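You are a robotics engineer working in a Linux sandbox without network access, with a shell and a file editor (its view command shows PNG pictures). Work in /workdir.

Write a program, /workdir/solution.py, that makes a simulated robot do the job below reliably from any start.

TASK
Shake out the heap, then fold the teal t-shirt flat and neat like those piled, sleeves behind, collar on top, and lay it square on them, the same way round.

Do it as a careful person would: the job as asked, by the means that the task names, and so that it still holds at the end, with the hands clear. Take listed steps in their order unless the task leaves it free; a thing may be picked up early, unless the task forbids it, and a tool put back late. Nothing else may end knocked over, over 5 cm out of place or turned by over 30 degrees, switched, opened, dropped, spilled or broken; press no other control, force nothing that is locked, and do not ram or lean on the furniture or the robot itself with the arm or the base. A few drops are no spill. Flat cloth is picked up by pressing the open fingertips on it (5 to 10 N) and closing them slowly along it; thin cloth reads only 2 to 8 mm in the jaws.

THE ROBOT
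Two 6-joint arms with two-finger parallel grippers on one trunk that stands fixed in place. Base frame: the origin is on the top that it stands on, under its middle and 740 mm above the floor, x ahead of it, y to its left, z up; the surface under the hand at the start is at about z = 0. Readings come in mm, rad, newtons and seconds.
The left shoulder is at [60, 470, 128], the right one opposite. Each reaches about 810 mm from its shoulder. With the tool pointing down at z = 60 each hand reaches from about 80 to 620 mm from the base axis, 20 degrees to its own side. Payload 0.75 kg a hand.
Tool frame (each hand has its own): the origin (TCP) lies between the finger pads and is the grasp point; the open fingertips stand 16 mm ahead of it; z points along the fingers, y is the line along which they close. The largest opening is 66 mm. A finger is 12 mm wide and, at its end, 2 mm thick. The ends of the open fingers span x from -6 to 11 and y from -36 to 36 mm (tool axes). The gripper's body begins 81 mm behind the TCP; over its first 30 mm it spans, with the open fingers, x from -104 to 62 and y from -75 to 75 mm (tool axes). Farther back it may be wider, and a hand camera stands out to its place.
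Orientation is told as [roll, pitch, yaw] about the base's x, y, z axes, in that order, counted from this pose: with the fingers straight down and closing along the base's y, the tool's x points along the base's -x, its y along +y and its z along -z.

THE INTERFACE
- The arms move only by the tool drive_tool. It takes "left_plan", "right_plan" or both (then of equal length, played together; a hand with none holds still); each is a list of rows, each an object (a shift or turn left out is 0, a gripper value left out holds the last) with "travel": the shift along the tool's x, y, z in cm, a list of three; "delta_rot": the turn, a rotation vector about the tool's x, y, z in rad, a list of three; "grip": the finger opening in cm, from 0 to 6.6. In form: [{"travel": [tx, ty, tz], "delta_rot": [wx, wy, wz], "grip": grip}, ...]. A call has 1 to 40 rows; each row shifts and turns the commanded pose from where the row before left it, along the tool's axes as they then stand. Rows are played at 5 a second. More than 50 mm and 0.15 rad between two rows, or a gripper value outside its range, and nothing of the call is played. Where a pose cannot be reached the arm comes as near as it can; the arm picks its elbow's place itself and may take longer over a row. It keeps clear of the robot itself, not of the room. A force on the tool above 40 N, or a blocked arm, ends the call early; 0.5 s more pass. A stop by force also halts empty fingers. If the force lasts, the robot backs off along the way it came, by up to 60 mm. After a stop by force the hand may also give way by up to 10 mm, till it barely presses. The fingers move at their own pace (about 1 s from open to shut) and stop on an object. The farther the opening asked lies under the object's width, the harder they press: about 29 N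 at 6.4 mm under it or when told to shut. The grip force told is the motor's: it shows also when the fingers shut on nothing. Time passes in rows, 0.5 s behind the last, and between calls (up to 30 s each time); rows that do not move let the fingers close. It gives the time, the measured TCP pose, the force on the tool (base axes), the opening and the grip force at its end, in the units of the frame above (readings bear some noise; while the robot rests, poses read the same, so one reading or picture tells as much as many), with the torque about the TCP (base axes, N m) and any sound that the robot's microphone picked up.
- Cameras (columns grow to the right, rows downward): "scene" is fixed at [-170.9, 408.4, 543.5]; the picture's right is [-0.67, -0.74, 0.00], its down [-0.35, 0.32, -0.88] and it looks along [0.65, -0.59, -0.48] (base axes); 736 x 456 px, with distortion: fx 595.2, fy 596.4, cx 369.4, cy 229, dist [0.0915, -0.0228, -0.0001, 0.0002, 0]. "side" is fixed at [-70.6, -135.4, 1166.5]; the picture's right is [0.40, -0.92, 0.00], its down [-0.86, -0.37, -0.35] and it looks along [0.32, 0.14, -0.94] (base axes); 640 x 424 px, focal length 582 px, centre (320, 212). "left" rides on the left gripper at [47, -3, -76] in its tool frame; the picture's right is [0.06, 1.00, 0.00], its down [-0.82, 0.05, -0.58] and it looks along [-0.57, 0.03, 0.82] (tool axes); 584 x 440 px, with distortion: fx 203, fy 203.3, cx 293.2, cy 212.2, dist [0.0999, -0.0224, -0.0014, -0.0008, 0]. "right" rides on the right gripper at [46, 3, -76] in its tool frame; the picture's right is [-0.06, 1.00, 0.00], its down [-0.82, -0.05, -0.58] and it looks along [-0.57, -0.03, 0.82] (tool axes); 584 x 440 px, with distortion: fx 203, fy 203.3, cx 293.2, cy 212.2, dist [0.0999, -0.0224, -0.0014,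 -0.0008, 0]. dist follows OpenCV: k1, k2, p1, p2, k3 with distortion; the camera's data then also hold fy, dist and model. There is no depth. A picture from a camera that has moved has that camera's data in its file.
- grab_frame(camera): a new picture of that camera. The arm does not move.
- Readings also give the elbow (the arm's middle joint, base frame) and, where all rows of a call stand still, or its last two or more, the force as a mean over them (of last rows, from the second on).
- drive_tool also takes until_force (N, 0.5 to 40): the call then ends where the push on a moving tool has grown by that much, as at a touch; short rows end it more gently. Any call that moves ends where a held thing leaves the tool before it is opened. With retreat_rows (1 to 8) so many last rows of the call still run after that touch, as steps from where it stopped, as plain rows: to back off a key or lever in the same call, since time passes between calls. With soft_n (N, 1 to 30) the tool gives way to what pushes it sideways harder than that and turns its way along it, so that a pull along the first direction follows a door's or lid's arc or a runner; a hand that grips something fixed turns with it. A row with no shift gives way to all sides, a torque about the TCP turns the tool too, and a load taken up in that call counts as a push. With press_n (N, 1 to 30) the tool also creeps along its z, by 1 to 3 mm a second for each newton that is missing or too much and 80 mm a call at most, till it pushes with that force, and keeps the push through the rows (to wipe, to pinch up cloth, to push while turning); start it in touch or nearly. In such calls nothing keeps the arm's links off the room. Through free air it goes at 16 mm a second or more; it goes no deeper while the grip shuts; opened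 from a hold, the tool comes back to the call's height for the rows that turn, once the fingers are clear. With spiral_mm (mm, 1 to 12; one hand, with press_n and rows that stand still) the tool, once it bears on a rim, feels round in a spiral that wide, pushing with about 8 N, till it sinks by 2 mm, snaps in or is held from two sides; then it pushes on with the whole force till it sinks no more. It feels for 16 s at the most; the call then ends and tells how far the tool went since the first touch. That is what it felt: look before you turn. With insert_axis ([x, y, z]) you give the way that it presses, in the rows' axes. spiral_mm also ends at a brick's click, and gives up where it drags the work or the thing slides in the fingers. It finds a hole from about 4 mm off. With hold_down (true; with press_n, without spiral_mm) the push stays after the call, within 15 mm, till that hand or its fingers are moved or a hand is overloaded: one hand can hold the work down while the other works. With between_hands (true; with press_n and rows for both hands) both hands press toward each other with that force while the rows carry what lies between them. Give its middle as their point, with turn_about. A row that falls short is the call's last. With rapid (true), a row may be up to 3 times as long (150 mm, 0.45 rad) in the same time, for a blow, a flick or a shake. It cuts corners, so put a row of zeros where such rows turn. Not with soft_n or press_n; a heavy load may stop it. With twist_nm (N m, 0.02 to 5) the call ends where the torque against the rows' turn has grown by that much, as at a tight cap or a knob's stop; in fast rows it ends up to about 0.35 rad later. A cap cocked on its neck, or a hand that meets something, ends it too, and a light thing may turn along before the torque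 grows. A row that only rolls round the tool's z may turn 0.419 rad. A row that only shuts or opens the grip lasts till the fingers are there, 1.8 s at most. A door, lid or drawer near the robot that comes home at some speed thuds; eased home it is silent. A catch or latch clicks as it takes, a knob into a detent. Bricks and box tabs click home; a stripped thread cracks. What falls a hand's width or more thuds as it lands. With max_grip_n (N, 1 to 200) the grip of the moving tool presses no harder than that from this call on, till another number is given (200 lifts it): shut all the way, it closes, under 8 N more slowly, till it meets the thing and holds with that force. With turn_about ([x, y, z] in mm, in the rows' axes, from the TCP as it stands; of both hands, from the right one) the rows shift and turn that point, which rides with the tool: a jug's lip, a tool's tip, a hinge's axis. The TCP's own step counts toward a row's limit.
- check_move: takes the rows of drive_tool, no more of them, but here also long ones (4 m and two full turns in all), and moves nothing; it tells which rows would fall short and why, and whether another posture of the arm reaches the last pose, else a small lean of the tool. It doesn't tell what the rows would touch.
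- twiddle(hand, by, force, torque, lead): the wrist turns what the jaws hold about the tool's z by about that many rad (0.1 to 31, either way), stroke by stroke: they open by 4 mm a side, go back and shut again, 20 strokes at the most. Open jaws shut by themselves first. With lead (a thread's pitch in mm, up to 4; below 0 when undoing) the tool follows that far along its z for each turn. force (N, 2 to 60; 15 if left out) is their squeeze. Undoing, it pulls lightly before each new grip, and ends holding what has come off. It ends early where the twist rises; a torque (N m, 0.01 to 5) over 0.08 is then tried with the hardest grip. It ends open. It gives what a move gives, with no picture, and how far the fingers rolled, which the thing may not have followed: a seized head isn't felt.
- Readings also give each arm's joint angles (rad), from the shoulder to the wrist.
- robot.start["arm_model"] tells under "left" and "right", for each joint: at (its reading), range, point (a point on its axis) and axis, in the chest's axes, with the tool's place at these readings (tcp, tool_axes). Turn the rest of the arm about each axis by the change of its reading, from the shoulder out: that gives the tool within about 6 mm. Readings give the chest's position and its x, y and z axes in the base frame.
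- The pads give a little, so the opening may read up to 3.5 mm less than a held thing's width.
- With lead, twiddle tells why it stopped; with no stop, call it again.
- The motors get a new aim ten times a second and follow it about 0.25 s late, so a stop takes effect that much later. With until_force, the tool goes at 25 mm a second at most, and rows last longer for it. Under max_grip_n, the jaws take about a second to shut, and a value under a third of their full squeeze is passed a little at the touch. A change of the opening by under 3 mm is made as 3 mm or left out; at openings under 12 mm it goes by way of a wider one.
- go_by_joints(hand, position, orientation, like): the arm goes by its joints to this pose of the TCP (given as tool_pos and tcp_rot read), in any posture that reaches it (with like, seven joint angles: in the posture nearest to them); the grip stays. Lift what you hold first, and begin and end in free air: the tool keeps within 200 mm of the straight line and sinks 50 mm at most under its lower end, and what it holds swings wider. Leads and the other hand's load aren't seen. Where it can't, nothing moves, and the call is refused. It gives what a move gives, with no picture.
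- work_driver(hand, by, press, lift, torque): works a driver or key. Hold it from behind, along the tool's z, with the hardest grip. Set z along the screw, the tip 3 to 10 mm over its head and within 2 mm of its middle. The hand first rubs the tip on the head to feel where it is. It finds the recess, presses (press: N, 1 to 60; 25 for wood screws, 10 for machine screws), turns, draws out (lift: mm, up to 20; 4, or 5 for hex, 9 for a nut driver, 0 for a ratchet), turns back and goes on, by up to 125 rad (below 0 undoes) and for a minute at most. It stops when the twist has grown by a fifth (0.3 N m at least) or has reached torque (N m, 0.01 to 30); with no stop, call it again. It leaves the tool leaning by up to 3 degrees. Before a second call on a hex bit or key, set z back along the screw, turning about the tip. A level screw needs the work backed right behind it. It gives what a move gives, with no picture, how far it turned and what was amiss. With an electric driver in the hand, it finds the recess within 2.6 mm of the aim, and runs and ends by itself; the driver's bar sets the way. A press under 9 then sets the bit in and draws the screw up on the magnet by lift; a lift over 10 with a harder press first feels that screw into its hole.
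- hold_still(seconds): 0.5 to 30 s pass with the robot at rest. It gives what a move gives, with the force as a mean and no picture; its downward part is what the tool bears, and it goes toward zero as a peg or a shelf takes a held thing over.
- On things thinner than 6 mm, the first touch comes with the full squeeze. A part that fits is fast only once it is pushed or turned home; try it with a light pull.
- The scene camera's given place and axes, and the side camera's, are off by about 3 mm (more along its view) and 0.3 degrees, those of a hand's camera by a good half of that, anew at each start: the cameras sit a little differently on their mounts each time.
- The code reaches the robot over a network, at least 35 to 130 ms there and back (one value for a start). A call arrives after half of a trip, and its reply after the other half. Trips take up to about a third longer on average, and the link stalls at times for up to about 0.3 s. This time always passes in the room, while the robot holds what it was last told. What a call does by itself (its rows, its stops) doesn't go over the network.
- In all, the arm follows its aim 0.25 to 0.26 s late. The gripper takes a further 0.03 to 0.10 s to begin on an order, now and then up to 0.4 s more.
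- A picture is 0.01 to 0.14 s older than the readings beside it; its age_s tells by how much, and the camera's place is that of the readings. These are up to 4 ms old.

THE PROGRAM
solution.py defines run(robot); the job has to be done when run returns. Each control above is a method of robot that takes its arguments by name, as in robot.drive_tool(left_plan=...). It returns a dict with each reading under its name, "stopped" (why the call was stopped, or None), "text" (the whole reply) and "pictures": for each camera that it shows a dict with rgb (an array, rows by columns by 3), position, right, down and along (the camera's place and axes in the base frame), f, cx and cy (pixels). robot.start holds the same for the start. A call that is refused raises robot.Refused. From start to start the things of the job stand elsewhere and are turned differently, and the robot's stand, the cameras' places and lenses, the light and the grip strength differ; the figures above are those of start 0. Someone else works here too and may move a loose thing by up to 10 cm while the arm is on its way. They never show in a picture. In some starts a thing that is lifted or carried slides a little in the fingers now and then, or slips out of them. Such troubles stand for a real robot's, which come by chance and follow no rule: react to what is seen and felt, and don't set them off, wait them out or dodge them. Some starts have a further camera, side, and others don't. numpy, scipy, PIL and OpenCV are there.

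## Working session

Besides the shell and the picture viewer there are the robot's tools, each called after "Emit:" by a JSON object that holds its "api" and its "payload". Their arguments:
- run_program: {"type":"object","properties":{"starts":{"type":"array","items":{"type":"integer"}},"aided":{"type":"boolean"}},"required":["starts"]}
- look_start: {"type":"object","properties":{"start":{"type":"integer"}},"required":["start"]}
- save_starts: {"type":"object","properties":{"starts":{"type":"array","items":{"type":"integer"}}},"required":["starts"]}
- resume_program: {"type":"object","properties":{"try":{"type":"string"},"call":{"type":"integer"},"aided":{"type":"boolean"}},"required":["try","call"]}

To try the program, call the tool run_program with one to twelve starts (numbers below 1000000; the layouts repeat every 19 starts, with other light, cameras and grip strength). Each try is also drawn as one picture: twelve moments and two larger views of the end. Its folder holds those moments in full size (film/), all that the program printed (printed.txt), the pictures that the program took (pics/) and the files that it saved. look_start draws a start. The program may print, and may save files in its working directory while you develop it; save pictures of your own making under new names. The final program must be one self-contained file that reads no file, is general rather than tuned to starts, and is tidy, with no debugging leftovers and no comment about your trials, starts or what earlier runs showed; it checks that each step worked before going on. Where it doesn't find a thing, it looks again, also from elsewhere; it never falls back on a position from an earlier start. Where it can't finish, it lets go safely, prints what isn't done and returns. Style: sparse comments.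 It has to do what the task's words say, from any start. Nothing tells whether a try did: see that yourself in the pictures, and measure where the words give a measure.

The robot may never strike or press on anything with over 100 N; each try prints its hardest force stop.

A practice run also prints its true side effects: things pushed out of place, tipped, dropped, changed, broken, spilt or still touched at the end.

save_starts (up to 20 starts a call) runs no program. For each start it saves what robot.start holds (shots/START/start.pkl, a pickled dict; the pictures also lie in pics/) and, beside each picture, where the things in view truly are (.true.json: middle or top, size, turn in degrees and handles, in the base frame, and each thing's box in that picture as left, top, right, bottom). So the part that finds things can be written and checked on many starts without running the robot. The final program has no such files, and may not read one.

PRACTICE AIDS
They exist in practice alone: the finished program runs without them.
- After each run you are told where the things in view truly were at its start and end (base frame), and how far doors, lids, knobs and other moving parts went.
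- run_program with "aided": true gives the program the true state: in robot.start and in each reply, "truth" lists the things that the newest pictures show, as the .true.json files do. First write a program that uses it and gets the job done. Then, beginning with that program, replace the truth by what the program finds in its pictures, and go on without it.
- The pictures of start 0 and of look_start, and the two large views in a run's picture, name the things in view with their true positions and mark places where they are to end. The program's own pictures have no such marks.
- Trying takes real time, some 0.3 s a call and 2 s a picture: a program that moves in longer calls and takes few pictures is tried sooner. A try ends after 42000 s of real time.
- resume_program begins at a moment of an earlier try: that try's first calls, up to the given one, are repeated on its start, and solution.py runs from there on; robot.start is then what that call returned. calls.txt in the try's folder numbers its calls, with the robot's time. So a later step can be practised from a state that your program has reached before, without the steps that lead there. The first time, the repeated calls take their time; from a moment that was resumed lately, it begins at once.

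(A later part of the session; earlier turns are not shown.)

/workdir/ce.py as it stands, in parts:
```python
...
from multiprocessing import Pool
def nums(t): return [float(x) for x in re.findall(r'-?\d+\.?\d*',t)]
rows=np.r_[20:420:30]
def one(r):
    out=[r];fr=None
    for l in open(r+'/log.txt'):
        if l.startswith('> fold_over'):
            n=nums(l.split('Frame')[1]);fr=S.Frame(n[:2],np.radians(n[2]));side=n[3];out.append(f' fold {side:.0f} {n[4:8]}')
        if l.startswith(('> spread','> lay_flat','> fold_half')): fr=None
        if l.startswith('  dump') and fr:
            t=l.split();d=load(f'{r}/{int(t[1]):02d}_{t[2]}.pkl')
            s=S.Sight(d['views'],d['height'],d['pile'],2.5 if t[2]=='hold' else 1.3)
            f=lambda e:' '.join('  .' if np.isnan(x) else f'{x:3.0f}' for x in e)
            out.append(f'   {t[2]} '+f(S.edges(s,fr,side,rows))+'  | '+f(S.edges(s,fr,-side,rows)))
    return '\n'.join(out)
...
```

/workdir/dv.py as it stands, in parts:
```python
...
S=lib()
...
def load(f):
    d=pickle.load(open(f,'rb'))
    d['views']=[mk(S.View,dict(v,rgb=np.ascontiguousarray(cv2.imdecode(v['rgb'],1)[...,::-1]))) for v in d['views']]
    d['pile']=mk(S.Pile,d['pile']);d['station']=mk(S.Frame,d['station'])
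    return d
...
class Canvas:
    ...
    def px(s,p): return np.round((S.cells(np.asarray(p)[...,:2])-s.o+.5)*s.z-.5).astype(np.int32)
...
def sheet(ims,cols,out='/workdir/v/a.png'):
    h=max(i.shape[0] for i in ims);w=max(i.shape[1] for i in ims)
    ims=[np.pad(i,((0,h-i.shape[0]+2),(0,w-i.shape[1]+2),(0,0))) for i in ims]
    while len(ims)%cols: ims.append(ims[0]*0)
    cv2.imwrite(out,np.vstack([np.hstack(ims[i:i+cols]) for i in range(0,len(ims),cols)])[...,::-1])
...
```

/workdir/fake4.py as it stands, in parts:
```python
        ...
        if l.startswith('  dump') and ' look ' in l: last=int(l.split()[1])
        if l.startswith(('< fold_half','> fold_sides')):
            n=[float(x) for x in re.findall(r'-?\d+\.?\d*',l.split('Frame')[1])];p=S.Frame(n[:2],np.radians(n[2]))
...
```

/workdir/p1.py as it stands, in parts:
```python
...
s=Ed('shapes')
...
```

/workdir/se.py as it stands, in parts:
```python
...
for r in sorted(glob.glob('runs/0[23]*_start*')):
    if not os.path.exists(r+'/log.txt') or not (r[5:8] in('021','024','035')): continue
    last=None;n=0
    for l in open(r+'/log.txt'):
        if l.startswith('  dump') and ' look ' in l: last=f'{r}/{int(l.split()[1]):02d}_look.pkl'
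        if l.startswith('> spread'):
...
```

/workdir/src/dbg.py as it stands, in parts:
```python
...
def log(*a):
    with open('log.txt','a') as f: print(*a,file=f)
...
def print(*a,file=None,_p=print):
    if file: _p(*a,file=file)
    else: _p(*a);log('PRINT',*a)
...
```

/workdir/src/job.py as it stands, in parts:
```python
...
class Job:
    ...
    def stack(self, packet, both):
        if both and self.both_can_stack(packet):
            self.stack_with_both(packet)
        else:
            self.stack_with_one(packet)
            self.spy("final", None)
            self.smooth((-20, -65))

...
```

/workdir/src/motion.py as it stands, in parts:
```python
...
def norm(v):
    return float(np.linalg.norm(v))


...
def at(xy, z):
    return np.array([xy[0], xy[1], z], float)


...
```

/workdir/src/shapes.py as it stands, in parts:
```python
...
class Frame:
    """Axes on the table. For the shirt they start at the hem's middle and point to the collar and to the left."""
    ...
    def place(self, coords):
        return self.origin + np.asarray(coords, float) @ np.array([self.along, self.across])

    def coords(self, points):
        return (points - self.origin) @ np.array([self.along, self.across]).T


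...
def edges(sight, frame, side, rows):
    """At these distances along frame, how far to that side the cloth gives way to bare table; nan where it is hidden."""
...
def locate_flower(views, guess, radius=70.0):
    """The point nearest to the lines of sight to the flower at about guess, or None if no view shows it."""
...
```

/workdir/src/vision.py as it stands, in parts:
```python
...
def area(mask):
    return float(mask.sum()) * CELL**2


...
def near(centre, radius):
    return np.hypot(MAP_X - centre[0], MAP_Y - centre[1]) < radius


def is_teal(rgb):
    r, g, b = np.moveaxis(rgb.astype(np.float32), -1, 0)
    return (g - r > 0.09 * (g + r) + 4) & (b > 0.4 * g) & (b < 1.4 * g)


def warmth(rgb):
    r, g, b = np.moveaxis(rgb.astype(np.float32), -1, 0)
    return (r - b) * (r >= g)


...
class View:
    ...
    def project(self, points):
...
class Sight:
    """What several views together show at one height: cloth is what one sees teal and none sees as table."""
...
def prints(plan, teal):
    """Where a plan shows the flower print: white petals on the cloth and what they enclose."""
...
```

```bash
cd /workdir; cat > hs.py <<'E'
from dv import *
from multiprocessing import Pool
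import itertools,time
def relief(views,pile,step=1.5):
    fr=S.Frame(pile.origin,pile.angle+np.pi)
    sv=np.stack(np.meshgrid(np.arange(160,-160,-step),np.arange(140,-140,-step),indexing='ij'),-1);P=fr.place(sv)
    hs=np.arange(0,100,2.);vol=[]
    pre=[]
    for v in views:
        g=np.log(v.rgb[...,1].astype(np.float32)+8);g=cv2.GaussianBlur(g,(0,0),.7)-cv2.GaussianBlur(g,(0,0),3)
        ok=(S.is_teal(v.rgb)|(v.rgb.min(-1)>150)|(S.warmth(v.rgb)>30)).astype(np.float32)
        g=g/np.sqrt(cv2.GaussianBlur(g*g,(0,0),2.5)+2e-5)
        pre.append(np.dstack([g*ok,ok]))
    for h in hs:
        L=[cv2.remap(g,v.project(np.pad(P,((0,0),(0,0),(0,1)),constant_values=h)).astype(np.float32),None,cv2.INTER_LINEAR) for g,v in zip(pre,views)]
        num=sum(a[...,0]*b[...,0] for a,b in itertools.combinations(L,2));den=sum(a[...,1]*b[...,1] for a,b in itertools.combinations(L,2))
        vol.append(cv2.GaussianBlur(num,(0,0),3.5)/(cv2.GaussianBlur(den,(0,0),3.5)+.3))
    vol=S.ndimage.gaussian_filter1d(np.array(vol),.8,axis=0)
    return hs[vol.argmax(0)],vol.max(0),P
def one(f):
    d=load(f);p=d['pile'];vs=[v for v in d['views'] if v.focal[0]<260]
    H,C,P=relief(vs,p)
    im=cv2.applyColorMap(np.clip(H*2.6,0,255).astype(np.uint8),cv2.COLORMAP_TURBO)[...,::-1]*(C>.12)[...,None]
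    v=min(vs,key=lambda v:S.norm(v.position[:2]-p.origin))
    ph=cv2.remap(v.rgb,v.project(np.pad(P,((0,0),(0,0),(0,1)),constant_values=56.)).astype(np.float32),None,cv2.INTER_CUBIC)
    out=[]
    for i in (ph,im):
        i=np.ascontiguousarray(i.astype(np.uint8));px=lambda c:(int((140-c[1])/1.5),int((160-c[0])/1.5))
        cv2.rectangle(i,px((p.length/2,p.width/2)),px((-p.length/2,-p.width/2)),(255,255,255),1);out.append(i)
    im=cv2.resize(np.hstack(out),None,fx=1.25,fy=1.25);cv2.putText(im,f[5:-4],(3,12),0,.42,(255,255,255),1);return im
fs=[f for a in sys.argv[2:] for f in sorted(glob.glob('runs/'+a))]
sheet(Pool(2).map(one,fs),int(sys.argv[1]))
E
time python hs.py 4 $(cd runs; for r in 035_start*; do ls $r/*_final.pkl 2>/dev/null | tail -1; done) 035_start69/01_close.pkl 035_start72/01_close.pkl 035_start72/22_final.pkl
```

```text
multiprocessing.pool.RemoteTraceback: 
"""
Traceback (most recent call last):
  File "/workdir/hs.py", line 22, in one
    H,C,P=relief(vs,p)
          ~~~~~~^^^^^^
  File "/workdir/hs.py", line 5, in relief
    fr=S.Frame(pile.origin,pile.angle+np.pi)
               ^^^^^^^^^^^
AttributeError: 'NoneType' object has no attribute 'origin'
"""

The above exception was the direct cause of the following exception:

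Traceback (most recent call last):
  File "/workdir/hs.py", line 32, in <module>
    sheet(Pool(2).map(one,fs),int(sys.argv[1]))
          ~~~~~~~~~~~^^^^^^^^
AttributeError: 'NoneType' object has no attribute 'origin'

real	0m2.341s
user	0m3.534s
sys	0m0.284s
```

View /workdir/v/a.png

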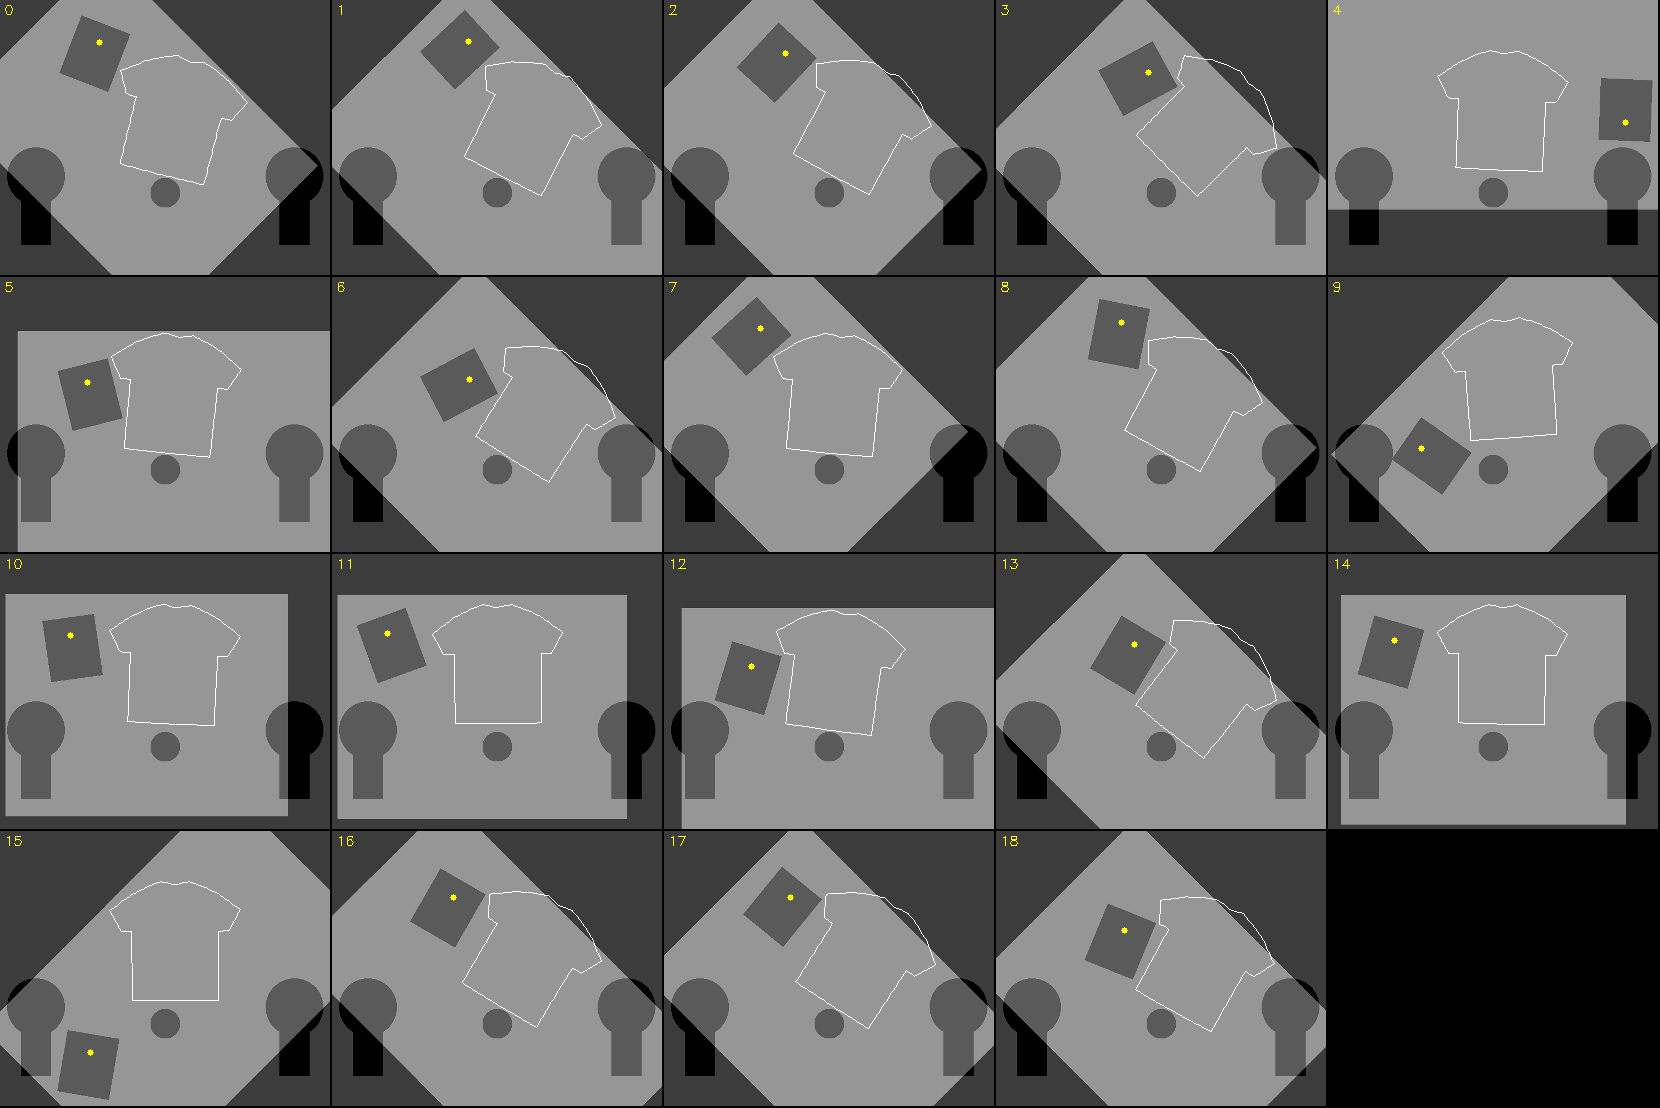

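```bash
cd /workdir; time python hs.py 4 $(cd runs; for r in 035_start*; do ls $r/*_final.pkl 2>/dev/null | tail -1; done) 035_start69/19_close.pkl 035_start72/20_close.pkl 035_start72/22_final.pkl
```

```text
real	0m2.733s
user	0m4.632s
sys	0m0.221s
```

View /workdir/v/a.png

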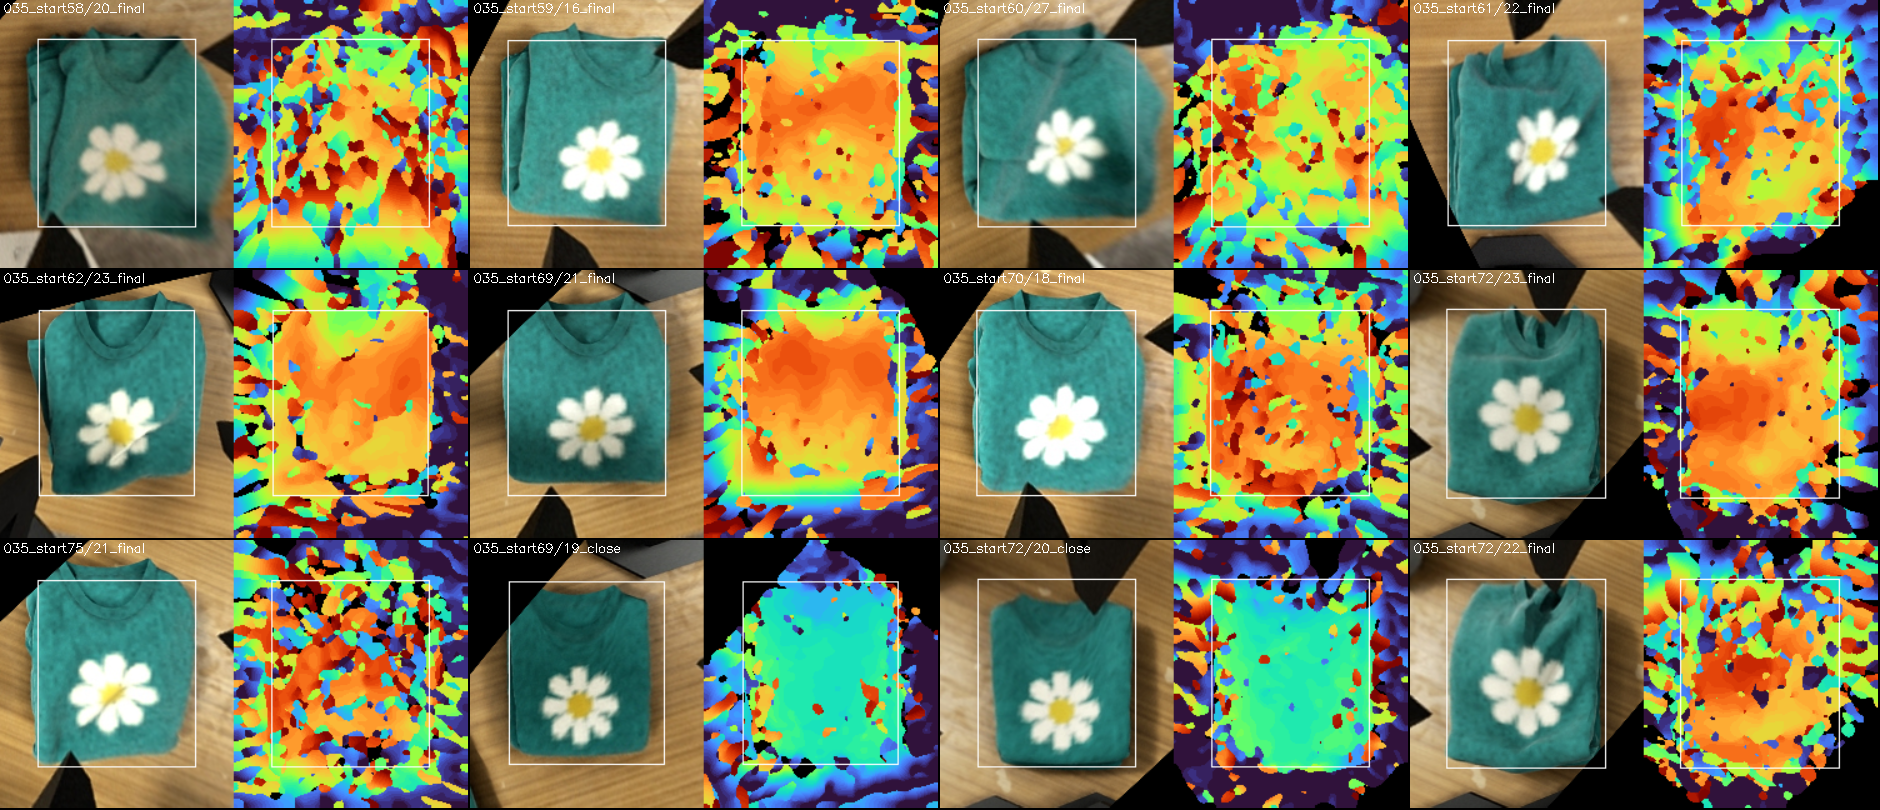

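View /workdir/v/a.png

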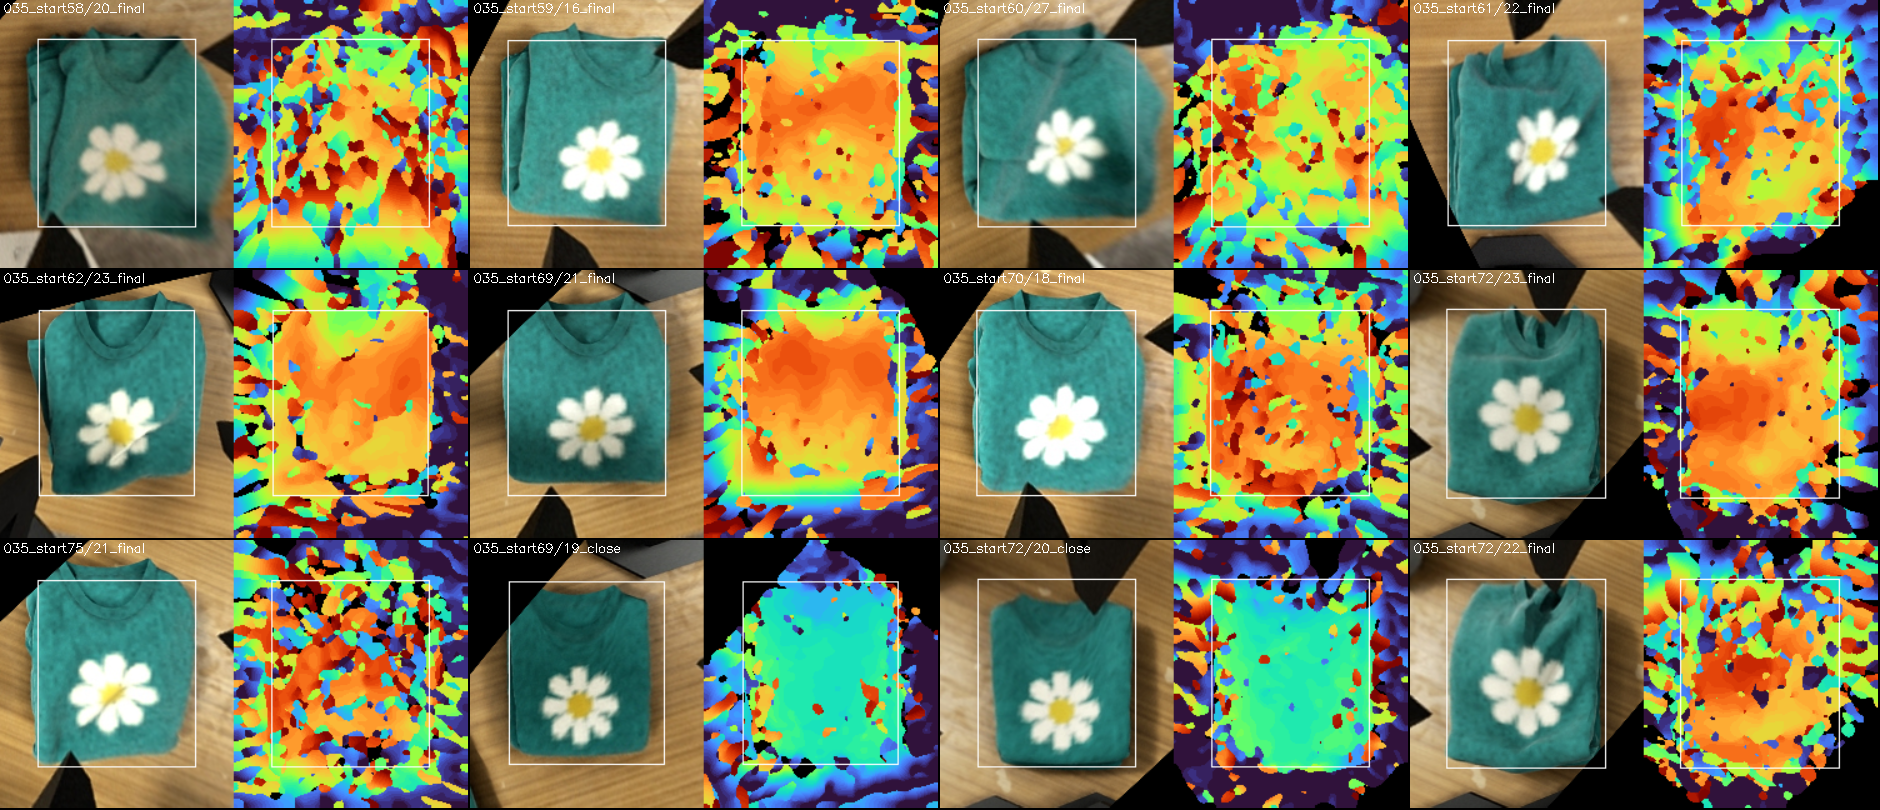

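```bash
cd /workdir; sed -i 's/^sheet(Pool(2).map(one,jobs)/def two(i): return one(jobs[i])\nsheet(Pool(2).map(two,range(len(jobs)))/' sl.py; python sl.py 1.15 035_start58 035_start69 035_start72 035_start75 && echo ok
```

```text
ok
```

View /workdir/v/a.png

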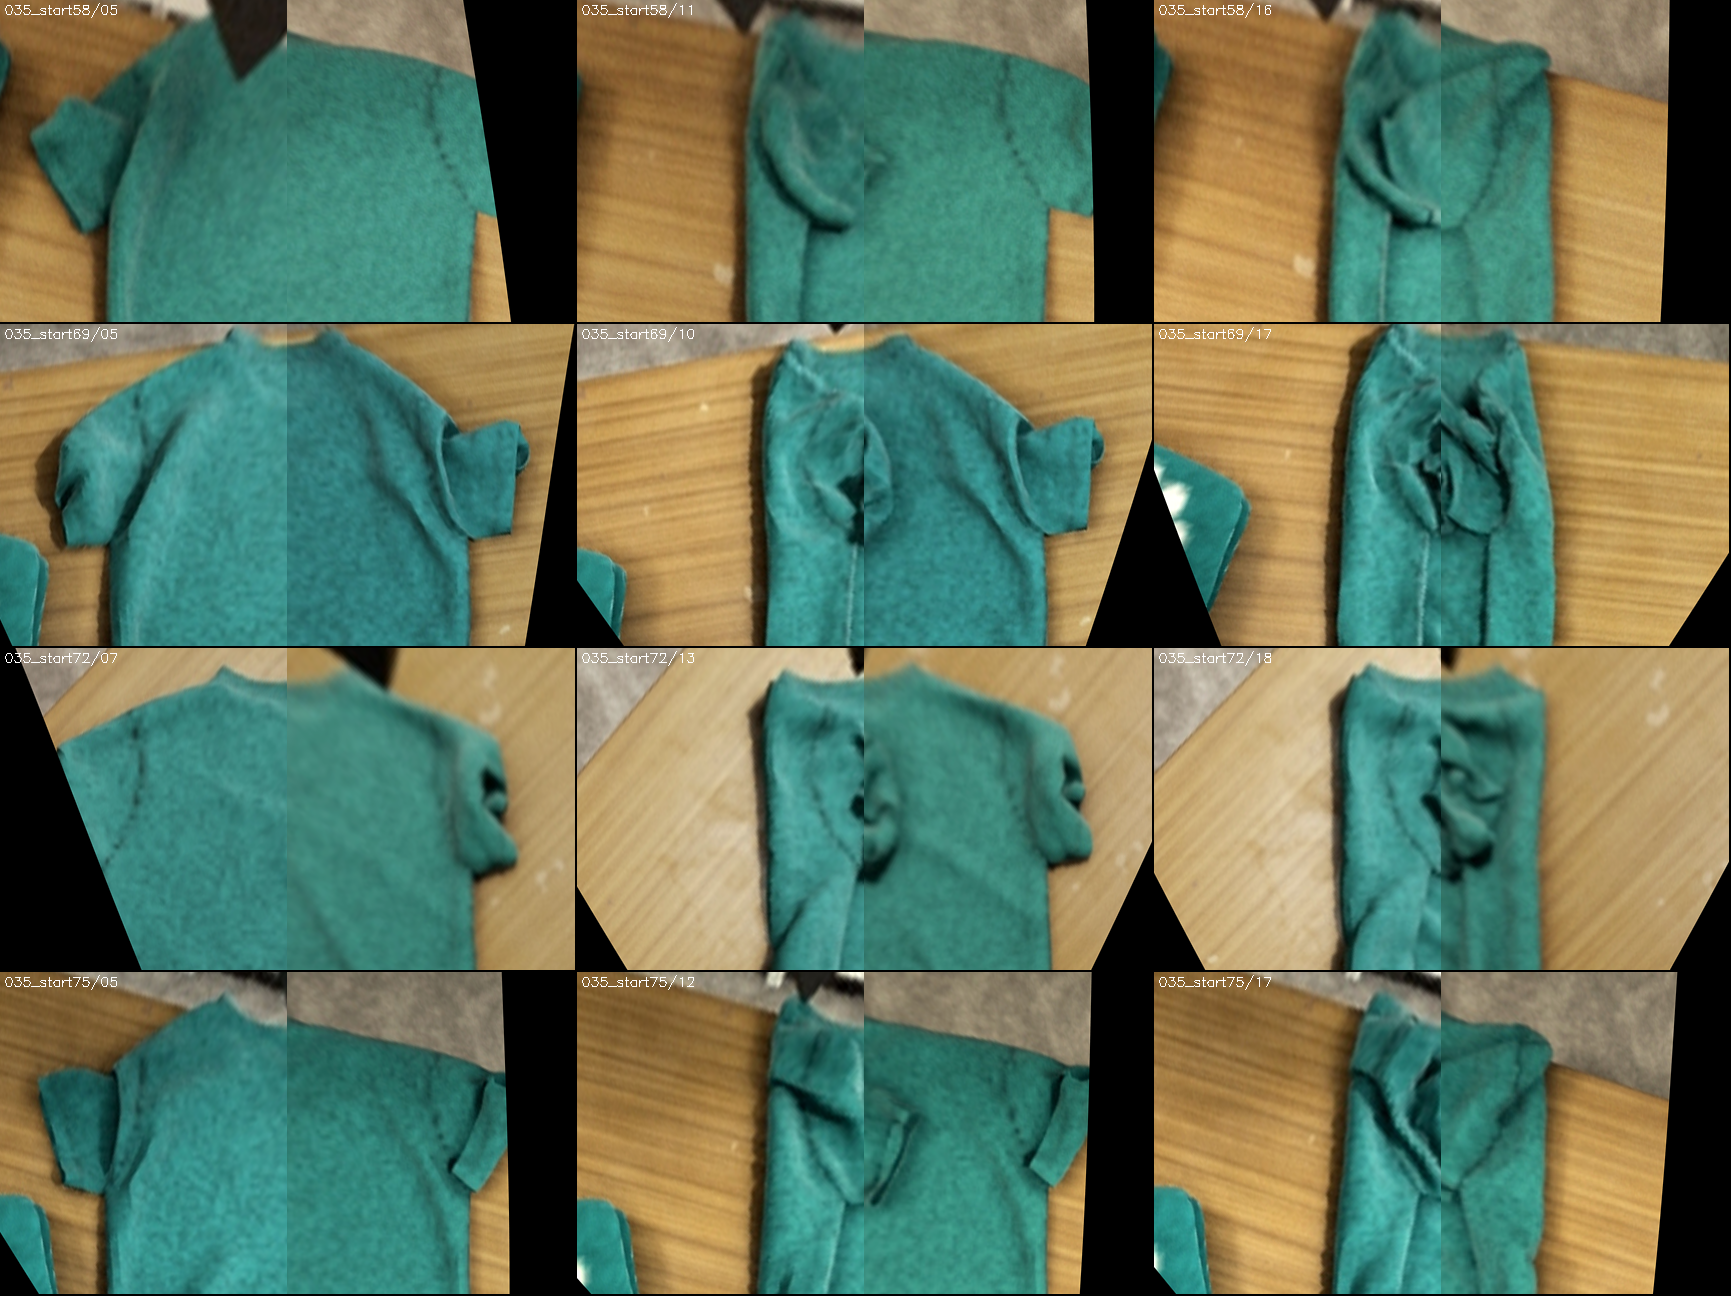

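```bash
cd /workdir; cat > ga.py <<'E'
from dv import *
import re
from multiprocessing import Pool
def nums(t): return [float(x) for x in re.findall(r'-?\d+\.?\d*',t)]
F=lambda e:' '.join('  .' if np.isnan(x) else f'{x:3.0f}' for x in e)
def one(r):
    out=[];last=None
    for l in open(r+'/log.txt'):
        if l.startswith('  dump') and ' look ' in l: last=f'{r}/{int(l.split()[1]):02d}_look.pkl'
        if l.startswith(('< strip_frame','< packet_frame' if r[5:8]>'035' else '< fold_half')):
            n=nums(l.split('Frame')[1]);fr=S.Frame(n[:2],np.radians(n[2]));d=load(last);s=S.Sight(d['views'],d['height'],d['pile']);c=fr.coords(s.points)
            strip='strip' in l;rows=np.r_[20:400:35] if strip else np.r_[20:200:20]
            w=S.edges(s,fr,1,rows)+S.edges(s,fr,-1,rows)
            out.append(f"{r[5:]} {'strip ' if strip else 'packet'} {F(w)} | L {np.ptp(c[:,0]):.0f} W {np.ptp(c[:,1]):.0f} fill {S.area(s.cloth)/np.ptp(c[:,0])/np.ptp(c[:,1]):.2f} pile {d['pile'].length:.0f}x{d['pile'].width:.0f}")
    for f in sorted(glob.glob(r+'/*_close.pkl'))[-1:]+sorted(glob.glob(r+'/*_final.pkl'))[-1:]:
        d=load(f);p=d['pile']
        if p is None: continue
        fl=S.locate_flower(d['views'],S.at(p.flower,d['height']+8))
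        if fl is None: continue
        A=[]
        for v in d['views']:
            plan=v.plan(fl[2],2.5);A.append(S.area(S.prints(plan,S.is_teal(plan))&S.near(fl,70)))
        out.append(f"{r[5:]} {f[-9:-4]} z {fl[2]:.0f} area {F(A)}")
    return '\n'.join(out)
print(*Pool(2).map(one,[f for a in sys.argv[1:] for f in sorted(glob.glob('runs/'+a))]),sep='\n')
E
python ga.py '035_*'
```

```text
035_start58 strip  156 176 190 192 198 198 194 192 190 188 184 | L 448 W 200 fill 0.89 pile 224x190
035_start58 packet 208 208 204 204 204 202 196 192 182 | L 218 W 211 fill 0.90 pile 224x190
035_start58 close z 37 area 7124   0 6892   0
035_start58 final z 65 area 6088   0 6468   0 6068   0
035_start59 strip  184 186 184 182 182 182 180 178 176 172 166 | L 443 W 191 fill 0.89 pile 223x190
035_start59 packet 190 188 188 188 188 188 188 186 188 | L 219 W 192 fill 0.92 pile 223x190
035_start59 close z 38 area 6444 6288 6300   0
035_start59 final z 67 area 5772 5972 5868   0 6020 5992
035_start60 strip  160 176 188 194 198 196 194 192 186 178 172 | L 400 W 199 fill 0.91 pile 225x190
035_start60 packet 190 208 204 198 196 192 188 186 178 | L 202 W 213 fill 0.86 pile 225x190
035_start60 close z 37 area 6464 6292 6280   0
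035_start60 final z 57 area 5312 5288 5084   0 5424 5292
035_start61 strip  166 162 172 180 182 184 188 192 194 196 190 | L 434 W 197 fill 0.90 pile 225x188
035_start61 packet 208 206 200 196 198 198 196 192 188 | L 226 W 208 fill 0.89 pile 225x188
035_start61 close z 36 area 6208 6080 6100 6176
035_start61 final z 70 area 5740 5080 4948   0 5660 5052
035_start62 strip  152 162 170 178 178 180 180 180 182 176 172 | L 447 W 182 fill 0.91 pile 220x183
035_start62 packet 186 186 182 184 182 182 180 176 164 | L 212 W 187 fill 0.92 pile 220x183
035_start62 close z 36 area 6240 6136 6144   0
035_start62 final z 67 area 5416 5148 5040   0 5588 5140
035_start63 strip  166 172 166 168 180 186 186 186 186 184 180 | L 448 W 202 fill 0.83 pile 223x192
035_start63 strip  168 174 166 168 180 186 188 186 184 184 180 | L 448 W 202 fill 0.83 pile 223x192
035_start63 strip  166 172 162 168 180 186 188 186 186 186 182 | L 445 W 201 fill 0.84 pile 223x192
035_start67 strip  178 166 172 174 176 178 178 180 182 184 182 | L 440 W 188 fill 0.91 pile 220x188
035_start69 strip  160 170 180 184 188 192 190 188 184 170 158 | L 449 W 192 fill 0.88 pile 220x185
035_start69 packet 200 202 202 206 202 202 190 188 182 | L 225 W 205 fill 0.88 pile 220x185
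035_start69 close z 38 area 6168 6164 5936 6580
035_start69 final z 66 area 5840 5972 5684   0 6024 6008
035_start70 strip    . 172 166 168 176 178 182 184 182 182 180 | L 430 W 190 fill 0.89 pile 222x191
035_start70 packet 196 198 192 190 188 188 182 176 174 | L 216 W 199 fill 0.89 pile 222x191
035_start70 close z 38 area 6208 6124 5980   0
035_start70 final z 73 area 5716 5888 5480   0 5936 5896
035_start72 strip  170 174 178 180 178 170 172 172 174 178 180 | L 429 W 182 fill 0.94 pile 225x189
035_start72 packet 186 186 180 176 176 176 176 178 178 | L 227 W 185 fill 0.93 pile 225x189
035_start72 close z 36 area 6164   0 6224   0
035_start72 final z 72 area 5924   0 6524   0 5600   0
035_start75 strip  172 176 180 178 182 178 182 180 180 178   . | L 433 W 204 fill 0.83 pile 223x188
035_start75 packet 188 192 190 186 180 176 178 178 172 | L 216 W 217 fill 0.82 pile 223x188
035_start75 close z 37 area 6228 6144 6060 6140
035_start75 final z 74 area 5520 6236 5548 6236 5852 6200
```

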